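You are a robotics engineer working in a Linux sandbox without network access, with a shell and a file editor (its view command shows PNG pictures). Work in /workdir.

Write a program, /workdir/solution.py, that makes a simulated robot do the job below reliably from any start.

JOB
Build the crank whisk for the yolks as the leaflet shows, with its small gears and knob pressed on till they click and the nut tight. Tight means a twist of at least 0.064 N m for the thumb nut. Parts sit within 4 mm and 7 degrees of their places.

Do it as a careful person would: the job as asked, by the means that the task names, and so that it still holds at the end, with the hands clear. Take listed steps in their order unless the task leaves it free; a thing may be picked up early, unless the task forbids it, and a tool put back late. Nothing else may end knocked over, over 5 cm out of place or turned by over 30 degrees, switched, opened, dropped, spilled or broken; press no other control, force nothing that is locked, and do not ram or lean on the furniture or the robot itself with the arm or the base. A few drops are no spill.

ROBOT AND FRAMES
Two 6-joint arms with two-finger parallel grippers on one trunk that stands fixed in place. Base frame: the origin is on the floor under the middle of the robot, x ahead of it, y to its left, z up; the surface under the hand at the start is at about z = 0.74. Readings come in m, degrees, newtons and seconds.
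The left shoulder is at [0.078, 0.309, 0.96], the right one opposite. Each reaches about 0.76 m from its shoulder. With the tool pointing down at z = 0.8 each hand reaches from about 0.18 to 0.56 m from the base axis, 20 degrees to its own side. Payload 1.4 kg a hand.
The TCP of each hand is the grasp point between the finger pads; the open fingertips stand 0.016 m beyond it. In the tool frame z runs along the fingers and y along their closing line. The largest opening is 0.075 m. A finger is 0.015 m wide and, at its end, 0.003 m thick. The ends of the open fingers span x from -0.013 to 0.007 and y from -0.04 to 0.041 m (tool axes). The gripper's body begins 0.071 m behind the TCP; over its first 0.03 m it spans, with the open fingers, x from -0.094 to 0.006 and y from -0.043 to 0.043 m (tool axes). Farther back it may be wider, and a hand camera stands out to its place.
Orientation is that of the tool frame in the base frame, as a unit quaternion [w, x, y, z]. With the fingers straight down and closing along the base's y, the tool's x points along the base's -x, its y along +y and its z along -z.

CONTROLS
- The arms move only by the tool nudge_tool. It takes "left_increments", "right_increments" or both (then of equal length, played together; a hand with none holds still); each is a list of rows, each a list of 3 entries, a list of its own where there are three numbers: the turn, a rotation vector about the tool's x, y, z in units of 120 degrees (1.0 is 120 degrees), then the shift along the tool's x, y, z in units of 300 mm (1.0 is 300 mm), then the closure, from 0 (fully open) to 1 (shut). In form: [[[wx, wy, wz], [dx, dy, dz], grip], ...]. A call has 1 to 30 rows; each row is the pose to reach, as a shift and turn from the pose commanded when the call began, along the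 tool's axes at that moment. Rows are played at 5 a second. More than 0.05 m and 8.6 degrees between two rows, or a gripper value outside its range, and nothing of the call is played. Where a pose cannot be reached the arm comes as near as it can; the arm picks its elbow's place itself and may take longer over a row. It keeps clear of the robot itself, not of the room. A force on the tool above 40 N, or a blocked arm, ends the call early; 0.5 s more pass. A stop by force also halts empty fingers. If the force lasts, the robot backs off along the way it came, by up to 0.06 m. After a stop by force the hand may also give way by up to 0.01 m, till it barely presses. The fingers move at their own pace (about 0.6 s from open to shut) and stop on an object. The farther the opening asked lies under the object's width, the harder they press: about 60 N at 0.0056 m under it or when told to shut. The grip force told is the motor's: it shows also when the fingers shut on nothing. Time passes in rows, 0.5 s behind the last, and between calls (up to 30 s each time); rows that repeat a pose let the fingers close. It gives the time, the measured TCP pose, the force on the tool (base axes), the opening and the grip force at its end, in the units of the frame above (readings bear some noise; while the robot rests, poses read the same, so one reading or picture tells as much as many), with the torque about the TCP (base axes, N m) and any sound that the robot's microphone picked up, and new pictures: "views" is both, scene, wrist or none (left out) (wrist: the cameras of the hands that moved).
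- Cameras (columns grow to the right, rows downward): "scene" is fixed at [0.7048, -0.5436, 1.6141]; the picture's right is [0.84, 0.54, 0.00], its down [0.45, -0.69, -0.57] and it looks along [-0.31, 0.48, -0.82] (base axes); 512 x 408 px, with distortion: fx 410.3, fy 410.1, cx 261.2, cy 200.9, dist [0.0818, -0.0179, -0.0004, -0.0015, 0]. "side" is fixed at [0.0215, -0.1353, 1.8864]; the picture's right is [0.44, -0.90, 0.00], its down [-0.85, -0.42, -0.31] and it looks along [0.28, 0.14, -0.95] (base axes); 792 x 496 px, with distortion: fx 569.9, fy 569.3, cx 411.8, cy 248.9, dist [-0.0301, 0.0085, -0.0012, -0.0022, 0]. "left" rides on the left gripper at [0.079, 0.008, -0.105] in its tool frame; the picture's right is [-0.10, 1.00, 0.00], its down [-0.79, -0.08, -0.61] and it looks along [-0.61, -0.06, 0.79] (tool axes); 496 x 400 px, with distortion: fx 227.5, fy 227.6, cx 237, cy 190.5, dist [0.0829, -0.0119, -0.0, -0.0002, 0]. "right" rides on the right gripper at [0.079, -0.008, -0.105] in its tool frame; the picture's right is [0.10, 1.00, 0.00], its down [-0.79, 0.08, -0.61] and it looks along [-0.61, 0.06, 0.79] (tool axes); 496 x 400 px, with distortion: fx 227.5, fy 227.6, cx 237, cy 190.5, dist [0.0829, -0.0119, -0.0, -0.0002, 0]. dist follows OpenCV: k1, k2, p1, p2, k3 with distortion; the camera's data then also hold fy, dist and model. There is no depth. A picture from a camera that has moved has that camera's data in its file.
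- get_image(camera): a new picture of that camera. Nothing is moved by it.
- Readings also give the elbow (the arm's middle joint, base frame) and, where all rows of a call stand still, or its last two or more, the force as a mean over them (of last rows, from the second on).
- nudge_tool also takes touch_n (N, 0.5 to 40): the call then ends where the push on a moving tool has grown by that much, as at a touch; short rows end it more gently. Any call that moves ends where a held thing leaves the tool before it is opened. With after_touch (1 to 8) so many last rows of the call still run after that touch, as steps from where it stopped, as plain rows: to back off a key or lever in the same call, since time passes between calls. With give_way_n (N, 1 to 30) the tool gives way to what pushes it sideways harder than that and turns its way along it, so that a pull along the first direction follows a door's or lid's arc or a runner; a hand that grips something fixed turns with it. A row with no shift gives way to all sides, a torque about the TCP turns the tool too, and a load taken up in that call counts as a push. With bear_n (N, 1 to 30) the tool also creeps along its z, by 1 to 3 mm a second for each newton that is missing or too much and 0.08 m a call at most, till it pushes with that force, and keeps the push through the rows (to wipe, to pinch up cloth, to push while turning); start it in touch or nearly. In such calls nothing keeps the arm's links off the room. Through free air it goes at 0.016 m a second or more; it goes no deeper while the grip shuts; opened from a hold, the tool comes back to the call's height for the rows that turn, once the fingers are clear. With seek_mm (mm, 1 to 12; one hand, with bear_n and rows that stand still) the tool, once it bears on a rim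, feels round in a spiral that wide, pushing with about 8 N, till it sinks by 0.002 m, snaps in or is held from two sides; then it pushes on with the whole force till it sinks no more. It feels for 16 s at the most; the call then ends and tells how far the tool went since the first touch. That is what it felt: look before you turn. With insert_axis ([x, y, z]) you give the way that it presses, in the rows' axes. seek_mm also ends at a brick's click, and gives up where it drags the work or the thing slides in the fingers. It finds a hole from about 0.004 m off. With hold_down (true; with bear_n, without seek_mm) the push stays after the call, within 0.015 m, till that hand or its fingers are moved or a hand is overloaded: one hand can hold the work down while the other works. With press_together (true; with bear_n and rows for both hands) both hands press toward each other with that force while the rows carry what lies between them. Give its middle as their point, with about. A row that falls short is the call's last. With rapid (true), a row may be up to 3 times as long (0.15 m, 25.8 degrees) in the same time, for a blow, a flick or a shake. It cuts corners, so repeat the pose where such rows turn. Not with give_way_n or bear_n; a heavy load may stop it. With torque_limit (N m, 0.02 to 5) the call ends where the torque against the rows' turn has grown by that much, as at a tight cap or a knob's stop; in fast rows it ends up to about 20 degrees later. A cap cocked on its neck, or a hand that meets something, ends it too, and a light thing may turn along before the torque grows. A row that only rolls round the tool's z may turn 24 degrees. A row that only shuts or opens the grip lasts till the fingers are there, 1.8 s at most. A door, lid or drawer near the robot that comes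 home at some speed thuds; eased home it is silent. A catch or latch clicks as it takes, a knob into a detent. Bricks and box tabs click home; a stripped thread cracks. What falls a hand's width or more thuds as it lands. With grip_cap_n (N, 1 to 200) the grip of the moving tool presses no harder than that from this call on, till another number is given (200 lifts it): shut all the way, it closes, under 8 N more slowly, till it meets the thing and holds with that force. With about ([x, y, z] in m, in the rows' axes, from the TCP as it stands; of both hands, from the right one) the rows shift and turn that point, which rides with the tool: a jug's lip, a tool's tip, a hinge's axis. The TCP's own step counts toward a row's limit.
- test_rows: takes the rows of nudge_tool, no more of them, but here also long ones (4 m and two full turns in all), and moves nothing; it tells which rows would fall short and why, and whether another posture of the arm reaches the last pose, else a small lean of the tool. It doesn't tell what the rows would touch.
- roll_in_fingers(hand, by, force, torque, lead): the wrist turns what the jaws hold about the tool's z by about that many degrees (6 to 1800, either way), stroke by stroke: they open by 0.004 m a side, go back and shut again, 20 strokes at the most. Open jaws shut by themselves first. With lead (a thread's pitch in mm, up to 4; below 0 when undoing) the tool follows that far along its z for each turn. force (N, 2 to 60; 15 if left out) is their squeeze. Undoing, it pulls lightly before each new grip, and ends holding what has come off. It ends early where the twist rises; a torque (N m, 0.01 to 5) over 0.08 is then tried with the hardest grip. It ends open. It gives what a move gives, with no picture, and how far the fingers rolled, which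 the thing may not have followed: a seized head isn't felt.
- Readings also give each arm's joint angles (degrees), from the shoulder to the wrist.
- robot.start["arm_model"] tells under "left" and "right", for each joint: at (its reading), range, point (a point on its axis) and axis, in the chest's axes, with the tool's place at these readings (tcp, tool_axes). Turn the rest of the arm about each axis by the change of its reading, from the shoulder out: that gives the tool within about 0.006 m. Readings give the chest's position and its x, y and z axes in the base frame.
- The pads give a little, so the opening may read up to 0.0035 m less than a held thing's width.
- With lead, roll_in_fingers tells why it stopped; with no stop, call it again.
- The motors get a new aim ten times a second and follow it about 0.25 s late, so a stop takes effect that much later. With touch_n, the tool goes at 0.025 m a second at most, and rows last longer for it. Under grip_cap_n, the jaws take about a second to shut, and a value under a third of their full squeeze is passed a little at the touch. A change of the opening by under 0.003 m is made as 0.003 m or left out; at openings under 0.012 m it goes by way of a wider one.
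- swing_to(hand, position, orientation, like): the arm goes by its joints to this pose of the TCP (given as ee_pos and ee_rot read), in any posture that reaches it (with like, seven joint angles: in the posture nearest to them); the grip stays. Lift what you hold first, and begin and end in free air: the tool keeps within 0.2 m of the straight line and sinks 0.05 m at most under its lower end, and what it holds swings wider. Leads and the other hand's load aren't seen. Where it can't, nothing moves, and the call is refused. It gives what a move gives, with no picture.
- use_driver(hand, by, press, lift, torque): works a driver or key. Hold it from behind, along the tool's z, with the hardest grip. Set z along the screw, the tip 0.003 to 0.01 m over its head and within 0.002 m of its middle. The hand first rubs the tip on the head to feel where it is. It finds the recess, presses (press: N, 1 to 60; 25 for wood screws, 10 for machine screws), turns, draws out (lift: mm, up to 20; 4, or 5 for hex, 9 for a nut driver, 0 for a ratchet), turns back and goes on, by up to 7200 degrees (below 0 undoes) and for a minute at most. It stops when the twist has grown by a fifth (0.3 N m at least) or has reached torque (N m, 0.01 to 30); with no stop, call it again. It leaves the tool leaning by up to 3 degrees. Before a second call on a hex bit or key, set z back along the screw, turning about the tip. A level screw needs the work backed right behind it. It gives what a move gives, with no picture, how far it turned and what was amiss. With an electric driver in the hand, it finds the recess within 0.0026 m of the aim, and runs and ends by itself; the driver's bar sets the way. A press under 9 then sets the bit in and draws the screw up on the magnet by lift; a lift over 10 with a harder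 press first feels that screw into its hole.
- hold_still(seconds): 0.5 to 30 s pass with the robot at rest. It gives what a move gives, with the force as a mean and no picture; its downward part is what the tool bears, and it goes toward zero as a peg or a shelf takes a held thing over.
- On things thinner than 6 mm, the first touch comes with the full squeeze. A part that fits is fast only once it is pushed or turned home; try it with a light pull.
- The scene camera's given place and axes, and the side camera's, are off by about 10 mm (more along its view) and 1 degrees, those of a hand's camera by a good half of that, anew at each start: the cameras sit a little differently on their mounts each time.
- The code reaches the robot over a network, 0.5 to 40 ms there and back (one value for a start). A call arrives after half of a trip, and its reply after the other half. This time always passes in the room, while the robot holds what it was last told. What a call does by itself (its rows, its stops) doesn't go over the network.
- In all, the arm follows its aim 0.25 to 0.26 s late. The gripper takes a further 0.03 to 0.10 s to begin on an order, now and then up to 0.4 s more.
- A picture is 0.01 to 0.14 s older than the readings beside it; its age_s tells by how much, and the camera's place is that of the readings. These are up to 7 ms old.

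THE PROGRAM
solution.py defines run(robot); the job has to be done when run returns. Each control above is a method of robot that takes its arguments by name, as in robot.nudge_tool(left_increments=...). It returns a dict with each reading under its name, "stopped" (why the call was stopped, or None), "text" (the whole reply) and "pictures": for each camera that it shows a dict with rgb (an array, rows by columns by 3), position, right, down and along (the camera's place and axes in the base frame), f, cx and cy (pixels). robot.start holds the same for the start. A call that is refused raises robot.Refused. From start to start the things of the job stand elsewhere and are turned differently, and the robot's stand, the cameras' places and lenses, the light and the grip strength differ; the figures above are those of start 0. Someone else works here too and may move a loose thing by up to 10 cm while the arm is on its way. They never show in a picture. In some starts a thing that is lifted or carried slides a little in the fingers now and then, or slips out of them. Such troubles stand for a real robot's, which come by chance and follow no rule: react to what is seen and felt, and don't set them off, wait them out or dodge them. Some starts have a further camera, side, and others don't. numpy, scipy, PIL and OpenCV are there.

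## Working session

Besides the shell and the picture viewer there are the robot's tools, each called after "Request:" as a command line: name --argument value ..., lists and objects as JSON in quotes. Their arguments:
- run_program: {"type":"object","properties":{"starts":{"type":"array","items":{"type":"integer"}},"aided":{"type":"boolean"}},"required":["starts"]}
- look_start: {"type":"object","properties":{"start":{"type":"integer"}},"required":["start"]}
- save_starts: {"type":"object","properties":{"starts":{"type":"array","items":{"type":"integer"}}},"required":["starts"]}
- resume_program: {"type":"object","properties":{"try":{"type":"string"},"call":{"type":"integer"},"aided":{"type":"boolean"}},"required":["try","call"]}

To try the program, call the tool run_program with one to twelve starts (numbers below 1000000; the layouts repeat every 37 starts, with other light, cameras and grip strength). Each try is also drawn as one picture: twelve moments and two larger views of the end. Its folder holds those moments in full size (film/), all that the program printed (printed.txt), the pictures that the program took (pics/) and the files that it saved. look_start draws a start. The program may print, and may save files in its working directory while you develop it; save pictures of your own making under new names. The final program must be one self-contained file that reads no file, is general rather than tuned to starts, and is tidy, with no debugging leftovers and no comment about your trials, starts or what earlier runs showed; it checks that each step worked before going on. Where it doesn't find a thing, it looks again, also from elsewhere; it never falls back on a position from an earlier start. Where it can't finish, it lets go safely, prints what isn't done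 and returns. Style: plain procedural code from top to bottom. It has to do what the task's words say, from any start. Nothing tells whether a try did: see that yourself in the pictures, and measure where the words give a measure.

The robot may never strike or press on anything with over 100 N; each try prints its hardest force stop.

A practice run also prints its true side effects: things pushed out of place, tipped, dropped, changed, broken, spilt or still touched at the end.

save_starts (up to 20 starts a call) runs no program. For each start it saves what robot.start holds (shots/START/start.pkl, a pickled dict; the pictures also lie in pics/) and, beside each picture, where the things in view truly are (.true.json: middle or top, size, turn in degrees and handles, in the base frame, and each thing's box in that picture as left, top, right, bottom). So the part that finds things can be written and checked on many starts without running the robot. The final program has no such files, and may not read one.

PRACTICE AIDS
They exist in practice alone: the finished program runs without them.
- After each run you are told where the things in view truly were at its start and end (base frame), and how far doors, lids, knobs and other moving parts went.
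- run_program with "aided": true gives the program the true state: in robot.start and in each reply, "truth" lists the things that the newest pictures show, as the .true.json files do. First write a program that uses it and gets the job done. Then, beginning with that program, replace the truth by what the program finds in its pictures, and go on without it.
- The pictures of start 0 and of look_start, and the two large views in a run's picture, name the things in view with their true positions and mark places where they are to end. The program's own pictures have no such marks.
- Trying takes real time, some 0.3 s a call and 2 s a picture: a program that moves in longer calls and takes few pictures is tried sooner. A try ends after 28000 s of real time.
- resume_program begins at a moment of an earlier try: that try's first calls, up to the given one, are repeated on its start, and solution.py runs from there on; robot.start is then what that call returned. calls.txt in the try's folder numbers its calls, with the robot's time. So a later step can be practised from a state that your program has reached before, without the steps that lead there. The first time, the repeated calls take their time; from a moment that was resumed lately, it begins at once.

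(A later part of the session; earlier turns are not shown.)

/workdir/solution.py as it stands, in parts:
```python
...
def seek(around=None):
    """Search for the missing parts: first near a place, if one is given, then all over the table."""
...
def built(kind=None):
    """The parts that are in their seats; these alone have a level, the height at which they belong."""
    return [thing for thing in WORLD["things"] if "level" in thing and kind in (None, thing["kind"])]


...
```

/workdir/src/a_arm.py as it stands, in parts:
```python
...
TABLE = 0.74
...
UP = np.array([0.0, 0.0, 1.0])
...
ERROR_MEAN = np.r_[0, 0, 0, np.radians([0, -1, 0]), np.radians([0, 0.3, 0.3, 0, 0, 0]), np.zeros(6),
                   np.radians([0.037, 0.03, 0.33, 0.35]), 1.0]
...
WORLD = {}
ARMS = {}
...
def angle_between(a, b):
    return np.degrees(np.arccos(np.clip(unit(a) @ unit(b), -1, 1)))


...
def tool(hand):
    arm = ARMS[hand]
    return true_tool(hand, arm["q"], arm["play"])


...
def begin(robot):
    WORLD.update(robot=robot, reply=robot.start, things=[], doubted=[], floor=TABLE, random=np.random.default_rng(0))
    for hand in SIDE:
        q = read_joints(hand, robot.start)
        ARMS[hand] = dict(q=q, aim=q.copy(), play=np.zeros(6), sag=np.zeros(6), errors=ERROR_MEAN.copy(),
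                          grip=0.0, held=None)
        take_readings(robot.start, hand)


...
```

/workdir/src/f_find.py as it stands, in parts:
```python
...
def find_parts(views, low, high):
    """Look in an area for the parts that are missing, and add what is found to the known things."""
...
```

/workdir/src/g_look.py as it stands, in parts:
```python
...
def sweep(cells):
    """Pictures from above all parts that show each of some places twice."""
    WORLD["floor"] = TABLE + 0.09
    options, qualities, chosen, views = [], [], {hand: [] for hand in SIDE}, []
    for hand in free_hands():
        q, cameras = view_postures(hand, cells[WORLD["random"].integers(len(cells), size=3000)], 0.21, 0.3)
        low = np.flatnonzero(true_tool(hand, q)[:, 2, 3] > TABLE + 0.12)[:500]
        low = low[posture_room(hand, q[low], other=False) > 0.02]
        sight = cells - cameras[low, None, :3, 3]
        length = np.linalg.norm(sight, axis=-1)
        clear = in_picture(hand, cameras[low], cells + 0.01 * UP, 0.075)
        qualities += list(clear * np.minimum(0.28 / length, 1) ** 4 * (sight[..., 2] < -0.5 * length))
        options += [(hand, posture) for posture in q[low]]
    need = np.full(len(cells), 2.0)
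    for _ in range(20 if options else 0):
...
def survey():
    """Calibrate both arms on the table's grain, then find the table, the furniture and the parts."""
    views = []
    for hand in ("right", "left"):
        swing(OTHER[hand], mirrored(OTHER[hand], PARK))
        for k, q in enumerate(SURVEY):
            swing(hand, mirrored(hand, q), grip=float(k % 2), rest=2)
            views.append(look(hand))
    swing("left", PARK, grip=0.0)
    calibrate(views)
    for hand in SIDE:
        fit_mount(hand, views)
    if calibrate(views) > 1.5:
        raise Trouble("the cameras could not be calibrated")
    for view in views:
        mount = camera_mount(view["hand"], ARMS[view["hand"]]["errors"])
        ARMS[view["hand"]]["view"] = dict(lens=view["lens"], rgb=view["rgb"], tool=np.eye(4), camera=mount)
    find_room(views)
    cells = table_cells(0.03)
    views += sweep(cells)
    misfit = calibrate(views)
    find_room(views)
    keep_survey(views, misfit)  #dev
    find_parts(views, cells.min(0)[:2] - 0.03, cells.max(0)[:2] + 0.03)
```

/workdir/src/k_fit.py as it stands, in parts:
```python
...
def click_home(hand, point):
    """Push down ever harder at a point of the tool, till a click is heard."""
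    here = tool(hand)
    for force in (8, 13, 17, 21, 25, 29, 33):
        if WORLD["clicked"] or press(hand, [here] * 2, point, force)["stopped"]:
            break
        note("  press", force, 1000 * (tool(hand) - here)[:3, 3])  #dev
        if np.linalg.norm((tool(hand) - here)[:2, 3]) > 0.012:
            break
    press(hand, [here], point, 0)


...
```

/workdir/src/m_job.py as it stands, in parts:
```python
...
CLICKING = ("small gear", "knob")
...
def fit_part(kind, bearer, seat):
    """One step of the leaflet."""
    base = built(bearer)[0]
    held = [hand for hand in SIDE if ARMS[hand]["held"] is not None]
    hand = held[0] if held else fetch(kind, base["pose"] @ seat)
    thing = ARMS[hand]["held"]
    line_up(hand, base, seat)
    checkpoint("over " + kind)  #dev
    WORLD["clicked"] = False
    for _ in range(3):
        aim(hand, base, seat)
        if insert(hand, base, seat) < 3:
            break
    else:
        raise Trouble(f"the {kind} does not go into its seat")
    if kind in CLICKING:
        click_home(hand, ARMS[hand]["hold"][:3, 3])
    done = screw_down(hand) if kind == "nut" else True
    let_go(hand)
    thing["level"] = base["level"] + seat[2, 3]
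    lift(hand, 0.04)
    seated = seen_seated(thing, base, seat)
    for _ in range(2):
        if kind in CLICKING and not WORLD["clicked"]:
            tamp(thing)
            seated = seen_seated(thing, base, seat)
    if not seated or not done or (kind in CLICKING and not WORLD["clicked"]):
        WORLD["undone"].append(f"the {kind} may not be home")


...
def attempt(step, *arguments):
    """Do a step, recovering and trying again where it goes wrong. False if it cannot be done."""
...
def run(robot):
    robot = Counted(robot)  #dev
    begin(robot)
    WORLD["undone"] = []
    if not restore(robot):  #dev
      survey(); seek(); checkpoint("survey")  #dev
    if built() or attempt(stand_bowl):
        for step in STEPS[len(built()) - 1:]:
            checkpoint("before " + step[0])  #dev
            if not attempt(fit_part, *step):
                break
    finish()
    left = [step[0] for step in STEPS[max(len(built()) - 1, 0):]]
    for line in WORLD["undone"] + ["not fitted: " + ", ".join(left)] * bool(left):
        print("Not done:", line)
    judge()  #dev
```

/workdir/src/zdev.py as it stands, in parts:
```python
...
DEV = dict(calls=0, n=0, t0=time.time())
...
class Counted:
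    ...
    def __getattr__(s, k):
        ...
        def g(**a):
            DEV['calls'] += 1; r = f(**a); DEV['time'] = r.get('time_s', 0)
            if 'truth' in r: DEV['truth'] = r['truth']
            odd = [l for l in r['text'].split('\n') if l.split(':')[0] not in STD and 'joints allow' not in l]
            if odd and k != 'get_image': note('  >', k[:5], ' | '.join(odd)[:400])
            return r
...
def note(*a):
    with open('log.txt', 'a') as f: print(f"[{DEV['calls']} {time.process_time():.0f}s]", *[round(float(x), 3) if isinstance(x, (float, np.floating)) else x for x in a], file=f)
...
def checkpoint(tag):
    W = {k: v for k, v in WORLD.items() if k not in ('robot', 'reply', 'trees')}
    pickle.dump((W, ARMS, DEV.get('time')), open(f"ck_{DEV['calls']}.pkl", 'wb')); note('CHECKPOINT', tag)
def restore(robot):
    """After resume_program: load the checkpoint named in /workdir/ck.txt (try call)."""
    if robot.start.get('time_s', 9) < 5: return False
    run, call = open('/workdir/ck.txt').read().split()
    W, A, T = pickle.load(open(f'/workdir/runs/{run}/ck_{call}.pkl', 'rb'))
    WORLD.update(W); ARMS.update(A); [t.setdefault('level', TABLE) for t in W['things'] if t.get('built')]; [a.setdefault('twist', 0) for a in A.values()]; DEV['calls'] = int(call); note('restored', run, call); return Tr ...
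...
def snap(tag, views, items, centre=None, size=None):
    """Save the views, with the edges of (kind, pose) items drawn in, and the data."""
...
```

```bash
cd /workdir && cat src/f_find.py
```

```text
MAP_STEP = 0.002
TABLE_WIDTH = 1.22
WHOLE_AREA = (0.1, -0.75), (0.95, 0.95)


def bare_colour(view):
    """The colour of the greyish ground in a picture, as logarithms, or None if too little of it shows."""
    grid = shift_grid(0.5, 0.01, [TABLE]) + view["camera"][:3, 3] * (1, 1, 0)
    pixels = project(view, grid[on_table(grid)])
    colour = np.log(sample(view["rgb"], pixels[sample(view["clear"], pixels) > 0.99]) + 8.0)
    tint = colour - colour.mean(-1, keepdims=True)
    bare = (np.abs(tint).max(-1) < 0.2) & (np.abs(tint[:, 1]) < 0.06) & (colour.mean(-1) > np.log(60))
    return np.median(colour[bare], 0) if bare.sum() > 150 else None


def table_colour(view):
    """The table's colour in a picture: its camera's usual one, as light as it is there."""
    if "white" not in view:
        usual, seen = ARMS[view["hand"]]["white"], bare_colour(view)
        view["white"] = usual if seen is None else usual + (seen - usual).mean()
    return view["white"]


def shades(view, pixels):
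    """Redness, blueness and lightness at pixels, all against the table's."""
    c = np.log(sample(view["rgb"], pixels) + 8.0) - table_colour(view)
    return np.stack([c[..., 0] - c[..., 1], c[..., 2] - c[..., 1], c.mean(-1)], -1)


def unexplained(view):
    """1 where a picture shows neither the gripper nor a known thing, the boards' tops aside."""
    mask = cv2.erode(view["clear"], np.ones((7, 7)))
    for thing in WORLD["things"]:
        for solid in HULLS[thing["kind"]][thing["kind"] in BOARDS:]:
            points = place(thing["pose"], surface([solid], 0.012))
            points = points[(points - view["camera"][:3, 3]) @ view["camera"][:3, 2] > 0.03]
            if len(points):
                outline = cv2.convexHull(np.clip(project(view, points), -3000, 3000).astype(np.int32))
                cv2.polylines(cv2.fillConvexPoly(mask, outline, 0), [outline], True, 0, 6)
    return mask


def table_map(views, low, high, rise=0.0):
    """Pictures blended at some height over the ground: the cells' places, their shades, and how much the
    pictures differ there in fine detail, as they do where something stands out."""
    xs, ys = (np.arange(a, b, MAP_STEP) for a, b in zip(low, high))
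    grid = np.stack(np.broadcast_arrays(xs[:, None], ys[None], 0.0), -1)
    grid[..., 2] = level_at(grid) + rise
    total, weights = np.zeros(grid.shape[:2] + (5,)), np.full(grid.shape[:2], 1e-6)
    for view in views:
        d = grid - view["camera"][:3, 3]
        length = np.linalg.norm(d, axis=-1)
        near = (length < 0.55) & (d @ view["camera"][:3, 2] > 0.5 * length)
        if near.any():
            pixels = project(view, grid[near])
            weight = (sample(unexplained(view), pixels) > 0.99) * (d[near][:, 2] / length[near] ** 3) ** 2
            grey = np.log(view["rgb"].mean(-1).astype(np.float32) + 20)
            fine = np.clip(sample(cv2.GaussianBlur(grey, (0, 0), 0.7) - cv2.GaussianBlur(grey, (0, 0), 2), pixels) / 0.06, -1, 1)
            total[near] += np.c_[shades(view, pixels), fine, fine ** 2] * weight[:, None]
            weights[near] += weight
    total = (total / weights[..., None]).astype(np.float32)
    return dict(grid=grid, shades=total[..., :3], relief=total[..., 4] - total[..., 3] ** 2, seen=weights > 1)


def likeness(chart, shade, tolerance):
    return np.exp(-(((chart["shades"] - shade) * (1, 1, 0.4)) ** 2).sum(-1) / tolerance ** 2).astype(np.float32) * chart["seen"]


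def on_table(points, margin=0.0):
    front, right, left = WORLD["table"]
    x, y = points[..., 0], points[..., 1]
    return (x > front + margin) & (y > right + margin) & (y < left - margin)


def find_table(chart):
    """The table's front edge and its two sides; the wall stands at the left one."""
    x, y = chart["grid"][:, 0, 0], chart["grid"][0, :, 1]
    grey = (np.abs(chart["shades"][..., :2]).max(-1) < 0.09) & (chart["shades"][..., 2] > -0.4) & chart["seen"]
    front = x[np.argmax(gaussian_filter1d(grey[:, (y > -0.3) & (y < 0.5)].mean(1), 1) > 0.45)]
    band = (x > front + 0.02) & (x < front + 0.35)
    share = (grey[band].sum(0) + 1) / (chart["seen"][band].sum(0) + 4)
    right = y[np.convolve(share, np.ones(round(TABLE_WIDTH / MAP_STEP)), "valid").argmax()]
    WORLD["table"] = front, right, right + TABLE_WIDTH


def best_place(chart, merit, weights, yaws):
    """The place and turn at which a pattern of weights gathers most of a map."""
    axis = np.arange(-115, 116) * MAP_STEP
    offsets = np.stack(np.broadcast_arrays(axis[:, None], axis[None]), -1)
    best = (-np.inf,)
    for yaw in yaws:
        pattern = weights(*np.moveaxis(offsets @ yaw_turn(yaw)[:2, :2], -1, 0)).astype(np.float32)
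        gain = cv2.filter2D(merit, -1, pattern / np.abs(pattern).sum(), borderType=cv2.BORDER_CONSTANT)
        best = max(best, (gain.max(), yaw, gain.argmax()))
    return best[0], frame(yaw_turn(best[1]), np.r_[chart["grid"].reshape(-1, 3)[best[2], :2], TABLE])


def views_of(views, point, count=5, farthest=0.45):
    """The nearest pictures that show a point."""
    around = point + shift_grid(0.015, 0.015)
    ranked = []
    for k, view in enumerate(views):
        d = point - view["camera"][:3, 3]
        shown = sample(view["clear"], project(view, around)).mean()
        if shown > 0.5 and 0.5 * np.linalg.norm(d) < d @ view["camera"][:3, 2] and np.linalg.norm(d) < farthest:
            ranked.append((np.linalg.norm(d) / shown, k))
    return [views[k] for _, k in sorted(ranked)[:count]]


def find_furniture(chart, views):
    """The two boards and the leaflet."""
    table = on_table(chart["grid"])
    for kind, shade in zip(BOARDS, ((-0.2, -0.12, -0.04), (0.24, -0.13, -0.33))):
        half = SHAPES[kind][0]["outline"].max(0)
        share, pose = best_place(chart, likeness(chart, shade, 0.15) * table,
                                 lambda u, v: (np.abs(u) < half[0]) & (np.abs(v) < half[1]), range(0, 180, 2))
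        if share > 0.15:
            near = views_of(views, pose[:3, 3], 8)
            fits = [fit_pose(SHAPES[kind], pose @ frame(yaw_turn(yaw)), near, [8, 8, 0.01, 0.01, 0.01, 3], reaches=(8, 5, 3, 2))
                    for yaw in (0, 180)]
            WORLD["things"].append(dict(kind=kind, pose=max(fits, key=lambda M: support(SHAPES[kind], M, near))))
    share, pose = best_place(chart, likeness(chart, (0.05, -0.14, 0.05), 0.08) * table,
                             lambda u, v: (np.abs(u) < 0.21) * (np.abs(v) < 0.025) * np.sign(v), np.arange(-115, -64, 1.5))
    if share > 0.05:
        WORLD["things"].append(dict(kind="leaflet", pose=pose @ frame(turn([np.radians(72), 0, 0]))))


def find_room(views):
    """The table and what furniture is on it."""
    WORLD.update(things=[], table=(0.3, -0.35, 0.55))
    for hand in SIDE:
        colours = [bare_colour(view) for view in views if view["hand"] == hand]
        ARMS[hand]["white"] = np.median([colour for colour in colours if colour is not None], 0)
    chart = table_map(views, *WHOLE_AREA, 0.01)
    find_table(chart)
    find_furniture(chart, views)


def level_at(points, inset=0.0):
    """The height of the table or of a board under points."""
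    levels = np.full(points.shape[:-1], TABLE)
    for thing in WORLD["things"]:
        if thing["kind"] in BOARDS:
            flat = place(inverse(thing["pose"]), points)[..., :2]
            levels[(np.abs(flat) < SHAPES[thing["kind"]][0]["outline"].max(0) - inset).all(-1)] = TABLE + 0.01
    return levels


def spot_of(kind, pose):
    return place(pose, np.array(KINDS[kind]["spot"]) / 1000)


def set_down(kind, R, spot):
    """The pose of a part so turned, with its middle over spot, that just touches what is under it."""
    pose = frame(R, spot - R @ KINDS[kind]["spot"] / 1000)
    points = place(pose, SKINS[kind][::3])
    return shifted(pose, UP * (level_at(points, 0.002) - points[:, 2]).max())


def spins(kind):
    return [yaw_turn(spin) for spin in np.arange(0, KINDS[kind]["repeat"] - 0.1, KINDS[kind]["yaw_step"])]


def covers_near(point, but=None):
    """The shapes that may hide something at a point."""
    return [(SHAPES[t["kind"]], t["pose"]) for t in WORLD["things"] if t is not but and t["kind"] != "leaflet"
            and np.linalg.norm(t["pose"][:2, 3] - point[:2]) < (0.25 if t["kind"] in BOARDS else 0.13)]


def polish(kind, pose, views, covers):
    """Fit a loose part closely, given that it lies on something. Returns its support and pose."""
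    solids = SHAPES[kind]
    pose = fit_pose(solids, pose, views, [3, 3, 3, 6, 6, 6], covers)
    even = np.ptp(level_at(place(pose, SKINS[kind]))) == 0
    tilt = angle_between(pose[:3, 2], UP)
    lean = min((rest - tilt for rest in KINDS[kind]["rests"]), key=abs)
    lying = abs(lean) < (14 if even else 3)
    R = turn(unit(np.cross(UP, pose[:3, 2]) + 1e-9) * np.radians(lean * lying)) @ pose[:3, :3]
    spot = spot_of(kind, pose)
    rise = spot_of(kind, set_down(kind, R, spot))[2] - spot[2]
    sight = unit(views[0]["camera"][:3, 3] - spot)
    if even or abs(rise) > 0.002:
        pose = set_down(kind, R, spot + sight * rise / max(sight[2], 0.5))
    sway = (0.1 if abs(R[2, 2]) > 0.99 else 2) if lying else 4
    pose = fit_pose(solids, pose, views, [3, 3, 0.1 if even else 0.7, sway, sway, 6], covers, (3, 2, 1.5))
    return support(solids, pose, views, covers), pose


def locate(kind, views, spot, reach, rests, covers):
    """The best pose of a part whose middle is within reach of spot. Returns its support and pose."""
    solids, best = SHAPES[kind], (-1.0, None)
    uneven = np.ptp(level_at(spot + shift_grid(np.ptp(SKINS[kind], axis=0).max() / 2 + reach, 0.005))) > 0
    lean = (4 if kind in ("bowl", "lid", "cover") else 11) if uneven else 2
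    for tilt in rests:
        tipped = turn([0, np.radians(tilt), 0])
        turns = [yaw_turn(yaw) @ tipped for yaw in range(0, 360, 8 if kind == "beater" else 20)]
        poses = [set_down(kind, R, spot) for R in (turns if tilt % 180 else tipped @ spins(kind))]
        if uneven:
            poses = [shifted(pose, UP * (TABLE - place(pose, SKINS[kind][::3])[:, 2].min())) for pose in poses]
        ranked = search_pose(solids, poses, views[:4], shift_grid(reach, 0.0025, (0, 0.005, 0.01) if uneven else (0,)), 1.5)
        for _, pose in ranked[:3]:
            for _ in range(1 + uneven):
                pose = hunt_pose(solids, pose, views, [2, 2, 2 if uneven else 0.5, lean, lean, 4], covers, spot_of(kind, pose))
                if KINDS[kind]["repeat"] < 360:
                    pose = search_pose(solids, pose @ frame(spins(kind)), views, shift_grid(0.001, 0.001), 0.0)[0][1]
            best = max(best, polish(kind, pose, views, covers), key=lambda entry: entry[0])
    return best


def patches(chart, kind):
    """Places in a map that look like a kind of part, likeliest first."""
    spec, grid = KINDS[kind], chart["grid"]
    if kind == "cover":
        radii = np.hypot(*np.mgrid[-9:10, -9:10]) * MAP_STEP
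        ring, hole = (cv2.filter2D(chart["shades"][..., 2], -1, mask / mask.sum())
                      for mask in ((radii > 0.012) & (radii < 0.017), radii < 0.009))
        merit = np.clip(np.minimum(ring + 0.1, ring - hole), 0, 1) * 2
    elif spec["shade"]:
        merit = likeness(chart, spec["shade"], 0.13 + 0.19 * np.linalg.norm(spec["shade"][:2]))
    else:
        steps = cv2.morphologyEx(grid[..., 2], cv2.MORPH_GRADIENT, np.ones((4, 4))) > 0
        merit = 3 * chart["relief"] * np.where(steps, 0.25, 1)
    merit = cv2.GaussianBlur(merit * on_table(grid, 0.008), (0, 0), spec["size"] / 1000 / MAP_STEP)
    peaks = (merit == cv2.dilate(merit, np.ones((17, 17)))) & (merit > 0.1)
    return grid[peaks][np.argsort(-merit[peaks])]


def shade_of(kind, pose, views):
    """The middle shade of a part's outer faces in pictures."""
    solids = [solid for solid in SHAPES[kind] if not solid["clear"]]
    points = place(pose, surface(solids, 0.004))
    seen = []
    for view in views:
        pixels = project(view, points)
        seen.append(shades(view, pixels)[sample(view["clear"], pixels) > 0.99])
    return np.median(np.concatenate(seen + [np.zeros((1, 3))]), 0)


def overlap(a, b):
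    """The share of one thing's surface that lies at or in another."""
    near = cKDTree(place(b["pose"], SKINS[b["kind"]])).query(place(a["pose"], SKINS[a["kind"]][::3]), distance_upper_bound=0.004)
    return np.isfinite(near[0]).mean()


def missing_kinds():
    known = [thing["kind"] for thing in WORLD["things"]]
    return [kind for kind, spec in KINDS.items() for _ in range(spec["count"] - known.count(kind))]


def admit(fit, least):
    """Add a find to the known things if it is missing, well borne out, and lies in no other part."""
    parts = [thing for thing in WORLD["things"] if thing["kind"] in KINDS]
    if fit["kind"] not in missing_kinds() or fit["trust"] < least or any(overlap(fit, part) > 0.3 for part in parts):
        return False
    WORLD["things"].append(fit)
    return True


def trust(kind, score, pose, views):
    """How far the edges and the colour in pictures bear a part out: about 1 or more where it truly is."""
    usual = KINDS[kind]["shade"] or (0, 0, 0)
    off = np.linalg.norm((shade_of(kind, pose, views) - usual) * (1, 1, 0.3 * bool(KINDS[kind]["shade"])))
    return score / KINDS[kind]["support"] / (1 + (off / (0.3 + 0.55 * np.linalg.norm(usual[:2]))) ** 4)


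def find_parts(views, low, high):
    """Look in an area for the parts that are missing, and add what is found to the known things."""
    for kinds in [[kind] for kind in KINDS if KINDS[kind]["shade"]] + [[kind for kind in KINDS if not KINDS[kind]["shade"]]]:
        count, fits = sum(map(missing_kinds().count, kinds)), []
        if not count:
            continue
        chart = table_map(views, low, high, {"cover": 0.033, "beater": 0.0}.get(kinds[0], 0.008))
        for spot in patches(chart, kinds[0])[:2 * count + 3]:
            near = views_of(views, spot)
            for kind in kinds:
                if kind in missing_kinds() and len(near) > 1:
                    reach = 0.01 if KINDS[kind]["size"] < 7 else 0.025 if KINDS[kind]["shade"] else 0.033
                    score, pose = locate(kind, near, spot, reach, KINDS[kind]["rests"], covers_near(spot))
                    doubts = sum(k == kind and np.linalg.norm(at - spot_of(kind, pose)) < 0.02 for k, at in WORLD["doubted"])
                    fits.append(dict(kind=kind, pose=pose, trust=trust(kind, score, pose, near) * 0.8 ** doubts))
                    if admit(fits[-1], 1.0):
                        break
        WORLD.setdefault("fits", {})[kinds[0]] = [(f["kind"][0]+'%.2f'%(f["trust"])) for f in fits]  #dev
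        for fit in sorted(fits, key=lambda entry: -entry["trust"]):
            admit(fit, 0.55)
```

```bash
cd /workdir && rm -f nut.txt && python3 - <<'E'
import re
def sub(f,a,b,n=1):
    s=open(f).read(); assert s.count(a)>=1,(f,a); open(f,'w').write(s.replace(a,b) if n==0 else s.replace(a,b,n))
sub('src/m_job.py','''    if kind in CLICKING:
        click_home''','''    if kind in CLICKING and angle_between(tool(hand)[:3, 2], -UP) < 38:
        click_home''')
sub('src/m_job.py','''    WORLD["undone"] = []
    if not restore(robot):  #dev
      survey(); seek(); checkpoint("survey")  #dev
    if built() or attempt(stand_bowl):''','''    if attempt(survey) and attempt(stand_bowl):''')
sub('src/a_arm.py','''    WORLD.update(robot=robot, reply=robot.start, things=[], doubted=[], floor=TABLE, random=np.random.default_rng(0))''','''    WORLD.update(robot=robot, reply=robot.start, things=[], doubted=[], undone=[], floor=TABLE, table=(0.3, -0.35, 0.55),
                 random=np.random.default_rng(0))''')
sub('src/f_find.py','''WORLD.update(things=[], table=(0.3, -0.35, 0.55))''','''WORLD.update(things=[], table=(0.3, -0.35, 0.55))''')
sub('src/g_look.py','''    views = []
    for hand in ("right", "left"):
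''','''    views = []
    for hand in ("right", "left"):
        ARMS[hand]["errors"] = ERROR_MEAN.copy()
''')
sub('src/g_look.py','''    find_parts(views, cells.min(0)[:2] - 0.03, cells.max(0)[:2] + 0.03)
''','''    find_parts(views, cells.min(0)[:2] - 0.03, cells.max(0)[:2] + 0.03)
    seek()
''')
sub('src/k_fit.py','(8, 13, 17, 21, 25, 29, 33)','(8, 13, 17, 21, 25, 29, 33, 36)')
sub('src/zdev.py',"and 'joints allow' not in l]","and 'joints allow' not in l and 'stops so far' not in l]")
open('src/zdev.py','a').write('''_survey, _stand_bowl = survey, stand_bowl
def survey():
    if not restore(WORLD['robot']): _survey(); checkpoint('survey')
def stand_bowl():
    if not built(): _stand_bowl()
''')
E
cat > final.sh <<'E'
#!/bin/bash
# final.sh: builds the self-contained solution.py without dev lines
cd /workdir; cat src/[a-y]_*.py | grep -v '#dev$' > solution.py; python3 -m py_compile solution.py && wc -l solution.py; python3 -m pyflakes solution.py 2>/dev/null; grep -n 'note(\|snap(\|checkpoint(\|DEV\|traceback' solution.py
E
chmod +x final.sh; ./final.sh; ./build.sh src/zdev.py; free -m; nproc
```

```text
2323 solution.py
2435 solution.py
               total        used        free      shared  buff/cache   available
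Mem:            3984         314        3712          13         163        3670
Swap:              0           0           0
2
```

Request:
run_program --starts '[2,3,4,5,6,7]' --aided true

```text
start 2: the program ran to its end; ended at 908 s after 440 calls; force stops 0; side effects: none; picture: runs/025_start2/film.png
truly, at the start (base frame, m): beating bowl middle [0.38, 0.249, 0.784], turned -83.0 degrees; wire beater middle [0.351, 0.387, 0.76], turned -16.0 degrees; wire beater middle [0.582, 0.29, 0.755], turned 112.0 degrees; gear lid middle [0.487, 0.565, 0.789], turned -20.0 degrees; drive gear middle [0.464, -0.233, 0.766], turned 177.0 degrees; gear cover middle [0.504, 0.028, 0.767], turned -87.0 degrees; crank arm middle [0.436, 0.121, 0.75], turned 5.0 degrees; small gear middle [0.343, 0.118, 0.748], turned 39.0 degrees; small gear middle [0.339, -0.217, 0.75], turned 27.0 degrees; thumb nut middle [0.314, -0.01, 0.757], turned -145.0 degrees; crank knob middle [0.299, -0.129, 0.762], turned -73.0 degrees; gear board middle [0.432, -0.03, 0.745], turned -87.0 degrees; beater board middle [0.426, 0.524, 0.753], turned -97.0 degrees
truly, at the end (base frame, m): beating bowl middle [0.394, -0.078, 0.794], turned 96.0 degrees; wire beater middle [0.408, -0.056, 0.806], turned 83.0 degrees; wire beater middle [0.412, -0.097, 0.806], turned 85.0 degrees; gear lid middle [0.397, -0.105, 0.867], turned 95.0 degrees; drive gear middle [0.464, -0.233, 0.766], turned 177.0 degrees; gear cover middle [0.504, 0.028, 0.767], turned -87.0 degrees; crank arm middle [0.436, 0.121, 0.75], turned 5.0 degrees; small gear middle [0.408, -0.056, 0.852], turned 40.0 degrees; small gear middle [0.339, -0.217, 0.75], turned 27.0 degrees; thumb nut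 middle [0.314, -0.01, 0.757], turned -145.0 degrees; crank knob middle [0.304, -0.128, 0.762], turned -9.0 degrees; beater board middle [0.426, 0.524, 0.753], turned -97.0 degrees
Not done: no way to take the small gear
Not done: not fitted: small gear, drive gear, cover, crank, nut, knob

start 3: the program ran to its end; ended at 4601 s after 2629 calls; force stops 0; side effects: none; picture: runs/025_start3/film.png
truly, at the start (base frame, m): beating bowl middle [0.548, 0.13, 0.784], turned -90.0 degrees; wire beater middle [0.402, 0.479, 0.756], turned 70.0 degrees; wire beater middle [0.41, 0.073, 0.755], turned -133.0 degrees; gear lid middle [0.625, 0.431, 0.789], turned -61.0 degrees; drive gear middle [0.496, -0.319, 0.773], turned 104.0 degrees; gear cover middle [0.668, -0.064, 0.767], turned 109.0 degrees; crank arm middle [0.67, 0.119, 0.75], turned 123.0 degrees; small gear middle [0.526, 0.014, 0.748], turned 8.0 degrees; small gear middle [0.467, -0.04, 0.758], turned -150.0 degrees; thumb nut middle [0.51, -0.151, 0.757], turned -44.0 degrees; crank knob middle [0.708, -0.412, 0.752], turned -60.0 degrees; beater board middle [0.552, 0.397, 0.753], turned -107.0 degrees; gear board middle [0.583, -0.17, 0.745], turned -89.0 degrees
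truly, at the end (base frame, m): beating bowl middle [0.472, 0.168, 0.784], turned 99.0 degrees; wire beater middle [0.489, 0.189, 0.801], turned 69.0 degrees; wire beater middle [0.487, 0.148, 0.801], turned 108.0 degrees; gear lid middle [0.467, 0.143, 0.857], turned 80.0 degrees; drive gear middle [0.447, 0.174, 0.859], turned 127.0 degrees; gear cover middle [0.471, 0.171, 0.853], turned 84.0 degrees; crank arm middle [0.471, 0.181, 0.88], turned 18.0 degrees; small gear middle [0.483, 0.145, 0.846], turned -30.0 degrees; small gear middle [0.493, 0.187, 0.846], turned 72.0 degrees; thumb nut middle [0.448, 0.174, 0.893], turned 95.0 degrees; crank knob middle [0.895, -0.262, 0.752], turned 178.0 degrees; beater board middle [0.552, 0.397, 0.753], turned -107.0 degrees
Not done: the nut may not be home
Not done: no knob is to be seen
Not done: not fitted: knob

start 4: the program ran to its end; ended at 1790 s after 871 calls; force stops 0; side effects: none; picture: runs/025_start4/film.png
truly, at the start (base frame, m): beating bowl middle [0.436, 0.098, 0.784], turned -75.0 degrees; wire beater middle [0.541, 0.296, 0.765], turned -163.0 degrees; wire beater middle [0.237, 0.436, 0.755], turned 160.0 degrees; gear lid middle [0.538, 0.434, 0.789], turned -172.0 degrees; drive gear middle [0.52, -0.377, 0.766], turned 177.0 degrees; gear cover middle [0.503, -0.076, 0.767], turned 90.0 degrees; crank arm middle [0.258, 0.076, 0.75], turned 18.0 degrees; small gear middle [0.242, -0.269, 0.758], turned 79.0 degrees; small gear middle [0.414, -0.256, 0.758], turned -148.0 degrees; thumb nut middle [0.306, -0.312, 0.753], turned 88.0 degrees; crank knob middle [0.252, -0.053, 0.762], turned -121.0 degrees; beater board middle [0.442, 0.355, 0.753], turned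 -84.0 degrees; gear board middle [0.388, -0.171, 0.745], turned -92.0 degrees
truly, at the end (base frame, m): beating bowl middle [0.334, -0.149, 0.794], turned 6.0 degrees; wire beater middle [0.355, -0.164, 0.806], turned 66.0 degrees; wire beater middle [0.313, -0.165, 0.806], turned -26.0 degrees; gear lid middle [0.306, -0.147, 0.867], turned -2.0 degrees; drive gear middle [0.334, -0.123, 0.869], turned -149.0 degrees; gear cover middle [0.335, -0.148, 0.86], turned -1.0 degrees; crank arm middle [0.345, -0.145, 0.888], turned -63.0 degrees; small gear middle [0.311, -0.164, 0.851], turned 67.0 degrees; small gear middle [0.353, -0.166, 0.852], turned -136.0 degrees; thumb nut middle [0.334, -0.124, 0.903], turned 97.0 degrees; crank knob middle [0.36, -0.175, 0.901], turned 145.0 degrees; beater board middle [0.442, 0.355, 0.753], turned -84.0 degrees; gear board middle [0.388, -0.171, 0.745], turned -92.0 degrees

start 5: the program ran to its end; ended at 1902 s after 922 calls; force stops 0; side effects: none; picture: runs/025_start5/film.png
truly, at the start (base frame, m): beating bowl middle [0.481, 0.041, 0.784], turned -101.0 degrees; wire beater middle [0.361, 0.343, 0.765], turned 75.0 degrees; wire beater middle [0.273, 0.039, 0.754], turned -134.0 degrees; gear lid middle [0.554, 0.358, 0.789], turned -169.0 degrees; drive gear middle [0.619, -0.39, 0.773], turned -179.0 degrees; gear cover middle [0.563, -0.21, 0.767], turned 100.0 degrees; crank arm middle [0.284, -0.312, 0.757], turned -63.0 degrees; small gear middle [0.539, -0.106, 0.748], turned 30.0 degrees; small gear middle [0.307, -0.054, 0.748], turned 127.0 degrees; thumb nut middle [0.344, -0.413, 0.757], turned 42.0 degrees; crank knob middle [0.388, -0.33, 0.762], turned -171.0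 degrees; gear board middle [0.444, -0.272, 0.745], turned -81.0 degrees; beater board middle [0.451, 0.305, 0.753], turned -106.0 degrees
truly, at the end (base frame, m): beating bowl middle [0.413, 0.053, 0.784], turned 100.0 degrees; wire beater middle [0.426, 0.077, 0.796], turned 85.0 degrees; gear lid middle [0.417, 0.027, 0.857], turned 99.0 degrees; drive gear middle [0.388, 0.05, 0.859], turned -125.0 degrees; gear cover middle [0.413, 0.054, 0.85], turned 99.0 degrees; crank arm middle [0.409, 0.063, 0.878], turned 34.0 degrees; small gear middle [0.426, 0.077, 0.842], turned -14.0 degrees; small gear middle [0.433, 0.035, 0.842], turned -29.0 degrees; thumb nut middle [0.388, 0.05, 0.893], turned 141.0 degrees; crank knob middle [0.436, 0.082, 0.891], turned -117.0 degrees; beater board middle [0.451, 0.305, 0.753], turned -106.0 degrees; gear board middle [0.444, -0.272, 0.745], turned -81.0 degrees
Not done: the beater may not be home

start 6: the program ran to its end; ended at 2797 s after 1498 calls; force stops 0; side effects: none; picture: runs/025_start6/film.png
truly, at the start (base frame, m): beating bowl middle [0.513, 0.207, 0.784], turned -86.0 degrees; wire beater middle [0.509, 0.427, 0.765], turned 178.0 degrees; wire beater middle [0.502, 0.338, 0.755], turned 86.0 degrees; gear lid middle [0.701, 0.558, 0.789], turned 12.0 degrees; drive gear middle [0.511, -0.213, 0.771], turned 70.0 degrees; gear cover middle [0.582, -0.001, 0.767], turned 167.0 degrees; crank arm middle [0.678, 0.133, 0.75], turned 132.0 degrees; small gear middle [0.429, -0.163, 0.758], turned -157.0 degrees; small gear middle [0.39, 0.031, 0.748], turned 61.0 degrees; thumb nut middle [0.601, -0.236, 0.747], turned -3.0 degrees; crank knob middle [0.683, -0.116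, 0.762], turned -101.0 degrees; gear board middle [0.568, -0.05, 0.745], turned -90.0 degrees
truly, at the end (base frame, m): beating bowl middle [0.454, 0.164, 0.784], turned 144.0 degrees; wire beater middle [0.48, 0.161, 0.797], turned 152.0 degrees; wire beater middle [0.45, 0.189, 0.796], turned 92.0 degrees; gear lid middle [0.471, 0.143, 0.857], turned 130.0 degrees; drive gear middle [0.435, 0.147, 0.859], turned 145.0 degrees; gear cover middle [0.454, 0.165, 0.85], turned 130.0 degrees; crank arm middle [0.444, 0.17, 0.878], turned 68.0 degrees; small gear middle [0.479, 0.157, 0.843], turned -122.0 degrees; small gear middle [0.453, 0.19, 0.842], turned -98.0 degrees; thumb nut middle [0.435, 0.147, 0.893], turned -130.0 degrees; crank knob middle [0.456, 0.201, 0.891], turned 74.0 degrees
Not done: the nut may not be home

start 7: the program ran to its end; ended at 2885 s after 1634 calls; force stops 0; side effects: none; picture: runs/025_start7/film.png
truly, at the start (base frame, m): beating bowl middle [0.483, -0.008, 0.784], turned -95.0 degrees; wire beater middle [0.621, 0.197, 0.756], turned -162.0 degrees; wire beater middle [0.376, -0.02, 0.755], turned 24.0 degrees; gear lid middle [0.545, 0.395, 0.789], turned -99.0 degrees; drive gear middle [0.624, -0.407, 0.771], turned 123.0 degrees; gear cover middle [0.618, -0.185, 0.767], turned -19.0 degrees; crank arm middle [0.352, -0.181, 0.76], turned 136.0 degrees; small gear middle [0.663, -0.068, 0.748], turned 172.0 degrees; small gear middle [0.34, -0.371, 0.75], turned -148.0 degrees; thumb nut middle [0.532, -0.437, 0.747], turned -176.0 degrees; crank knob middle [0.334, -0.308, 0.752], turned 162.0 degrees; beater board middle [0.523, 0.33, 0.753], turned -87.0 degrees; gear board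 middle [0.511, -0.251, 0.745], turned -87.0 degrees
truly, at the end (base frame, m): beating bowl middle [0.408, 0.129, 0.784], turned 148.0 degrees; wire beater middle [0.433, 0.126, 0.799], turned 154.0 degrees; wire beater middle [0.403, 0.155, 0.799], turned 151.0 degrees; gear lid middle [0.422, 0.108, 0.857], turned 126.0 degrees; drive gear middle [0.387, 0.114, 0.859], turned 179.0 degrees; gear cover middle [0.408, 0.129, 0.851], turned 125.0 degrees; crank arm middle [0.399, 0.137, 0.878], turned 62.0 degrees; small gear middle [0.409, 0.156, 0.844], turned 168.0 degrees; small gear middle [0.432, 0.12, 0.844], turned -2.0 degrees; thumb nut middle [0.387, 0.115, 0.893], turned 41.0 degrees; crank knob middle [0.415, 0.166, 0.891], turned -128.0 degrees; beater board middle [0.523, 0.33, 0.753], turned -87.0 degrees
Not done: the nut may not be home
```

```bash
cd /workdir; for s in 2 3 4 5 6 7; do echo "== $s"; grep -h 'TROUBLE\|JUDGE\|  >' runs/025_start$s/log.txt | cut -c1-260 | uniq -f2 | head -14; done
```

```text
== 2
[102 18s]   > nudge right hand out of reach, approached as far as the arm can: row 5 (row 5: the arm would meet the robot's body; short by 0.019 m and 5.0 degrees)
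[376 158s]   > nudge heard: snap
[388 162s] TROUBLE no way to take the small gear ['attempt', 'fit_part', 'fetch', 'plan_grasp']
[440 182s] JUDGE ('beate', 20, -16, 56, -13, 1) ('beate', -21, -16, 56, -11, 0) ('lid', -27, 0, 117, -1, 0) ('gear', -161, -53, 16, 81, 0) ('cover', 94, -120, 17, 177, 0) ('arm', 194, -63, 0, -91, 0) ('gear', 20, -16, 102, -56, 1) ('gear', -132, 69, 0, -69, 11
== 3
[139 112s] TROUBLE the beater is not in the fingers ['attempt', 'fit_part', 'fetch', 'pick']
[443 158s] TROUBLE the small gear does not go into its seat ['attempt', 'fit_part']
[495 163s]   > nudge heard: snap
[642 183s] TROUBLE something is in the way of the cover ['attempt', 'fit_part', 'line_up']
[718 193s] TROUBLE the fingers do not get round the crank ['attempt', 'fit_part', 'fetch', 'pick']
[961 210s]   > nudge stopped in row 17 (left hand): the torque grew by the amount asked; the commanded pose is now the measured one
[963 210s]   > nudge stopped in row 3 (left hand): the torque grew by the amount asked; the commanded pose is now the measured one
[973 210s]   > nudge stopped in row 2 (left hand): the torque grew by the amount asked; the commanded pose is now the measured one
[975 211s]   > nudge stopped in row 3 (left hand): the torque grew by the amount asked; the commanded pose is now the measured one
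[1021 211s]   > nudge stopped in row 2 (left hand): the torque grew by the amount asked; the commanded pose is now the measured one
[1027 211s]   > nudge stopped in row 3 (left hand): the torque grew by the amount asked; the commanded pose is now the measured one
[1085 211s]   > nudge stopped in row 2 (left hand): the torque grew by the amount asked; the commanded pose is now the measured one
[1091 211s]   > nudge stopped in row 3 (left hand): the torque grew by the amount asked; the commanded pose is now the measured one
[1105 211s]   > nudge stopped in row 2 (left hand): the torque grew by the amount asked; the commanded pose is now the measured one
== 4
[398 140s]   > nudge heard: snap
[628 182s]   > nudge left hand out of reach, approached as far as the arm can: row 7 (row 7: the arm would meet the robot's body; short by 0.03 m and 3.0 degrees)
[629 182s]   > nudge left hand out of reach, approached as far as the arm can: row 1 (row 1: the arm would meet the other arm; short by 0.009 m and 1.0 degrees)
[630 182s]   > nudge left hand out of reach, approached as far as the arm can: row 1 (row 1: the arm would meet the other arm; short by 0.025 m and 7.0 degrees)
[631 182s]   > nudge left hand out of reach, approached as far as the arm can: row 1 (row 1: the arm would meet the other arm; short by 0.031 m and 4.0 degrees)
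[650 186s]   > nudge left hand out of reach, approached as far as the arm can: row 4 (row 4: the arm would meet the robot's body; short by 0.014 m and 2.0 degrees)
[769 187s]   > nudge stopped in row 14 (right hand): the torque grew by the amount asked; the commanded pose is now the measured one
[771 187s]   > nudge stopped in row 5 (right hand): the torque grew by the amount asked; the commanded pose is now the measured one
[773 187s]   > nudge stopped in row 3 (right hand): the torque grew by the amount asked; the commanded pose is now the measured one
[858 196s]   > nudge heard: snap
[871 196s] JUDGE ('beate', 19, -17, 56, 60, 3) ('beate', -23, -14, 56, -32, 3) ('lid', -28, 5, 117, -8, 0) ('gear', 3, 26, 119, -155, 0) ('cover', 1, 1, 110, -7, 0) ('arm', 11, 3, 138, -69, 2) ('gear', -24, -13, 101, 61, 3) ('gear', 17, -19, 102, -142, 3) ('nu
== 5
[308 152s] TROUBLE the whisk is not where it was ['attempt', 'fit_part', 'line_up']
[369 168s] TROUBLE something is in the way to the small gear ['attempt', 'fit_part', 'fetch', 'pick']
[410 172s]   > nudge heard: snap
[444 177s]   > nudge right hand out of reach, approached as far as the arm can: row 18 (row 18: the arm would meet the robot's body; short by 0.003 m and 0.0 degrees)
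[465 179s]   > nudge heard: snap
[489 183s] TROUBLE the fingers do not get round the drive gear ['attempt', 'fit_part', 'fetch', 'pick']
[832 217s]   > nudge stopped in row 21 (left hand): the torque grew by the amount asked; the commanded pose is now the measured one
[911 223s]   > nudge heard: snap
[922 223s] JUDGE ('beate', 21, -17, 56, -15, 1) ('lid', -26, 1, 117, -1, 0) ('gear', 1, 25, 119, 135, 0) ('cover', 1, 0, 110, -1, 0) ('arm', 11, 2, 138, -66, 2) ('gear', 21, -17, 102, -114, 1) ('gear', -21, -17, 102, -129, 0) ('nut', 1, 25, 153, 41, 0) ('knob'
== 6
[192 122s]   > nudge heard: thud | stopped in row 10 (left hand): the held thing left the tool; the commanded pose is now the measured one
[192 122s] TROUBLE the left arm was stopped on its way: stopped in row 10 (left hand): the held thing left the tool; the commanded pose is now the measured one ['attempt', 'fit_part', 'line_up', 'go_to', 'travel']
[349 162s] TROUBLE the beater is not in the fingers ['attempt', 'fit_part', 'fetch', 'pick']
[535 198s]   > nudge heard: snap
[556 202s] TROUBLE something is in the way to the small gear ['attempt', 'fit_part', 'fetch', 'pick']
[618 208s]   > nudge heard: snap
[1133 241s]   > nudge stopped in row 11 (left hand): the torque grew by the amount asked; the commanded pose is now the measured one
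[1135 241s]   > nudge stopped in row 4 (left hand): the torque grew by the amount asked; the commanded pose is now the measured one
[1137 241s]   > nudge stopped in row 3 (left hand): the torque grew by the amount asked; the commanded pose is now the measured one
[1187 241s]   > nudge stopped in row 2 (left hand): the torque grew by the amount asked; the commanded pose is now the measured one
[1193 241s]   > nudge stopped in row 3 (left hand): the torque grew by the amount asked; the commanded pose is now the measured one
[1251 242s]   > nudge stopped in row 2 (left hand): the torque grew by the amount asked; the commanded pose is now the measured one
[1253 242s]   > nudge stopped in row 3 (left hand): the torque grew by the amount asked; the commanded pose is now the measured one
[1429 251s] TROUBLE the whisk is not where it was ['attempt', 'fit_part', 'line_up']
== 7
[142 110s]   > nudge stopped in row 4 (right hand): the held thing left the tool; the commanded pose is now the measured one
[142 110s] TROUBLE the beater is not in the fingers ['attempt', 'fit_part', 'fetch', 'pick']
[389 144s]   > nudge heard: snap
[402 149s] TROUBLE the small gear is no longer where it was ['attempt', 'fit_part', 'fetch', 'pick']
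[761 193s]   > nudge heard: snap
[1113 229s]   > nudge stopped in row 16 (left hand): the torque grew by the amount asked; the commanded pose is now the measured one
[1115 229s]   > nudge stopped in row 3 (left hand): the torque grew by the amount asked; the commanded pose is now the measured one
[1131 229s]   > nudge stopped in row 2 (left hand): the torque grew by the amount asked; the commanded pose is now the measured one
[1133 229s]   > nudge stopped in row 3 (left hand): the torque grew by the amount asked; the commanded pose is now the measured one
[1137 229s]   > nudge stopped in row 2 (left hand): the torque grew by the amount asked; the commanded pose is now the measured one
[1139 229s]   > nudge stopped in row 3 (left hand): the torque grew by the amount asked; the commanded pose is now the measured one
[1163 230s]   > nudge stopped in row 2 (left hand): the torque grew by the amount asked; the commanded pose is now the measured one
[1179 230s]   > nudge stopped in row 3 (left hand): the torque grew by the amount asked; the commanded pose is now the measured one
[1181 230s]   > nudge stopped in row 2 (left hand): the torque grew by the amount asked; the commanded pose is now the measured one
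```

```bash
cd /workdir && for s in 4 5 6; do echo "== $s"; grep -h ' turn \|twists' runs/025_start$s/log.txt | sed 's/stopped in row.*/STOP/; s/None//; s/ [0-9]*s\] */]/; s/turn //' | awk '{ if ($2>1750 || /twists/) printf "%s | ", $0 }' | cut -c1-2300; echo; done
```

```text
== 4
[778]twists [0.1, 0.11, 0.07, 0.07] | [785]twists [0.16, 0.16, 0.16, 0.15] | 

== 5
[820]twists [0.03, 0.04, 0.05, 0.05] | [838]twists [0.23, 0.21, 0.22, 0.14] | 

== 6
[1146]twists [0.05, 0.08, 0.05, 0.04] | [1174]twists [0.12, 0.1, 0.06, 0.07] | [1180]twists [0.12, 0.09, 0.07, 0.11] | [1186]twists [0.07, 0.09, 0.1, 0.08] | [1192]twists [0.07, 0.05, 0.07, 0.08] | [1198]twists [0.09, 0.1, 0.11, 0.1] | [1204]twists [0.13, 0.1, 0.12, 0.13] | [1210]twists [0.12, 0.09, 0.14, 0.11] | [1216]twists [0.1, 0.08, 0.08, 0.1] | [1222]twists [0.11, 0.12, 0.13, 0.14] | [1228]twists [0.09, 0.14, 0.15, 0.09] | [1234]twists [0.14, 0.18, 0.12, 0.11] | [1242]twists [0.12, 0.08, 0.1, 0.11] | [1248]twists [0.11, 0.13, 0.12, 0.12] | [1260]twists [0.12, 0.11, 0.09, 0.08] | [1268]twists [0.16, 0.11, 0.16, 0.14] | [1276]twists [0.17, 0.09, 0.12, 0.13] | [1288]twists [0.12, 0.12, 0.13, 0.13] | [1294]twists [0.12, 0.13, 0.09, 0.12] | [1300]twists [0.12, 0.1, 0.11, 0.14] | [1306]twists [0.14, 0.15, 0.13, 0.14] | [1312]twists [0.1, 0.11, 0.11, 0.11] | [1318]twists [0.15, 0.09, 0.11, 0.09] | [1326]twists [0.15, 0.15, 0.12, 0.15] | [1332]twists [0.15, 0.14, 0.1, 0.12] | [1338]twists [0.11, 0.16, 0.13, 0.09] | [1344]twists [0.11, 0.08, 0.09, 0.12] | [1350]twists [0.16, 0.11, 0.07, 0.12] | [1356]twists [0.11, 0.1, 0.09, 0.11] | [1364]twists [0.1, 0.13, 0.1, 0.14] | [1369]twists [0.27, 0.23, 0.28, 0.2] | 
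```

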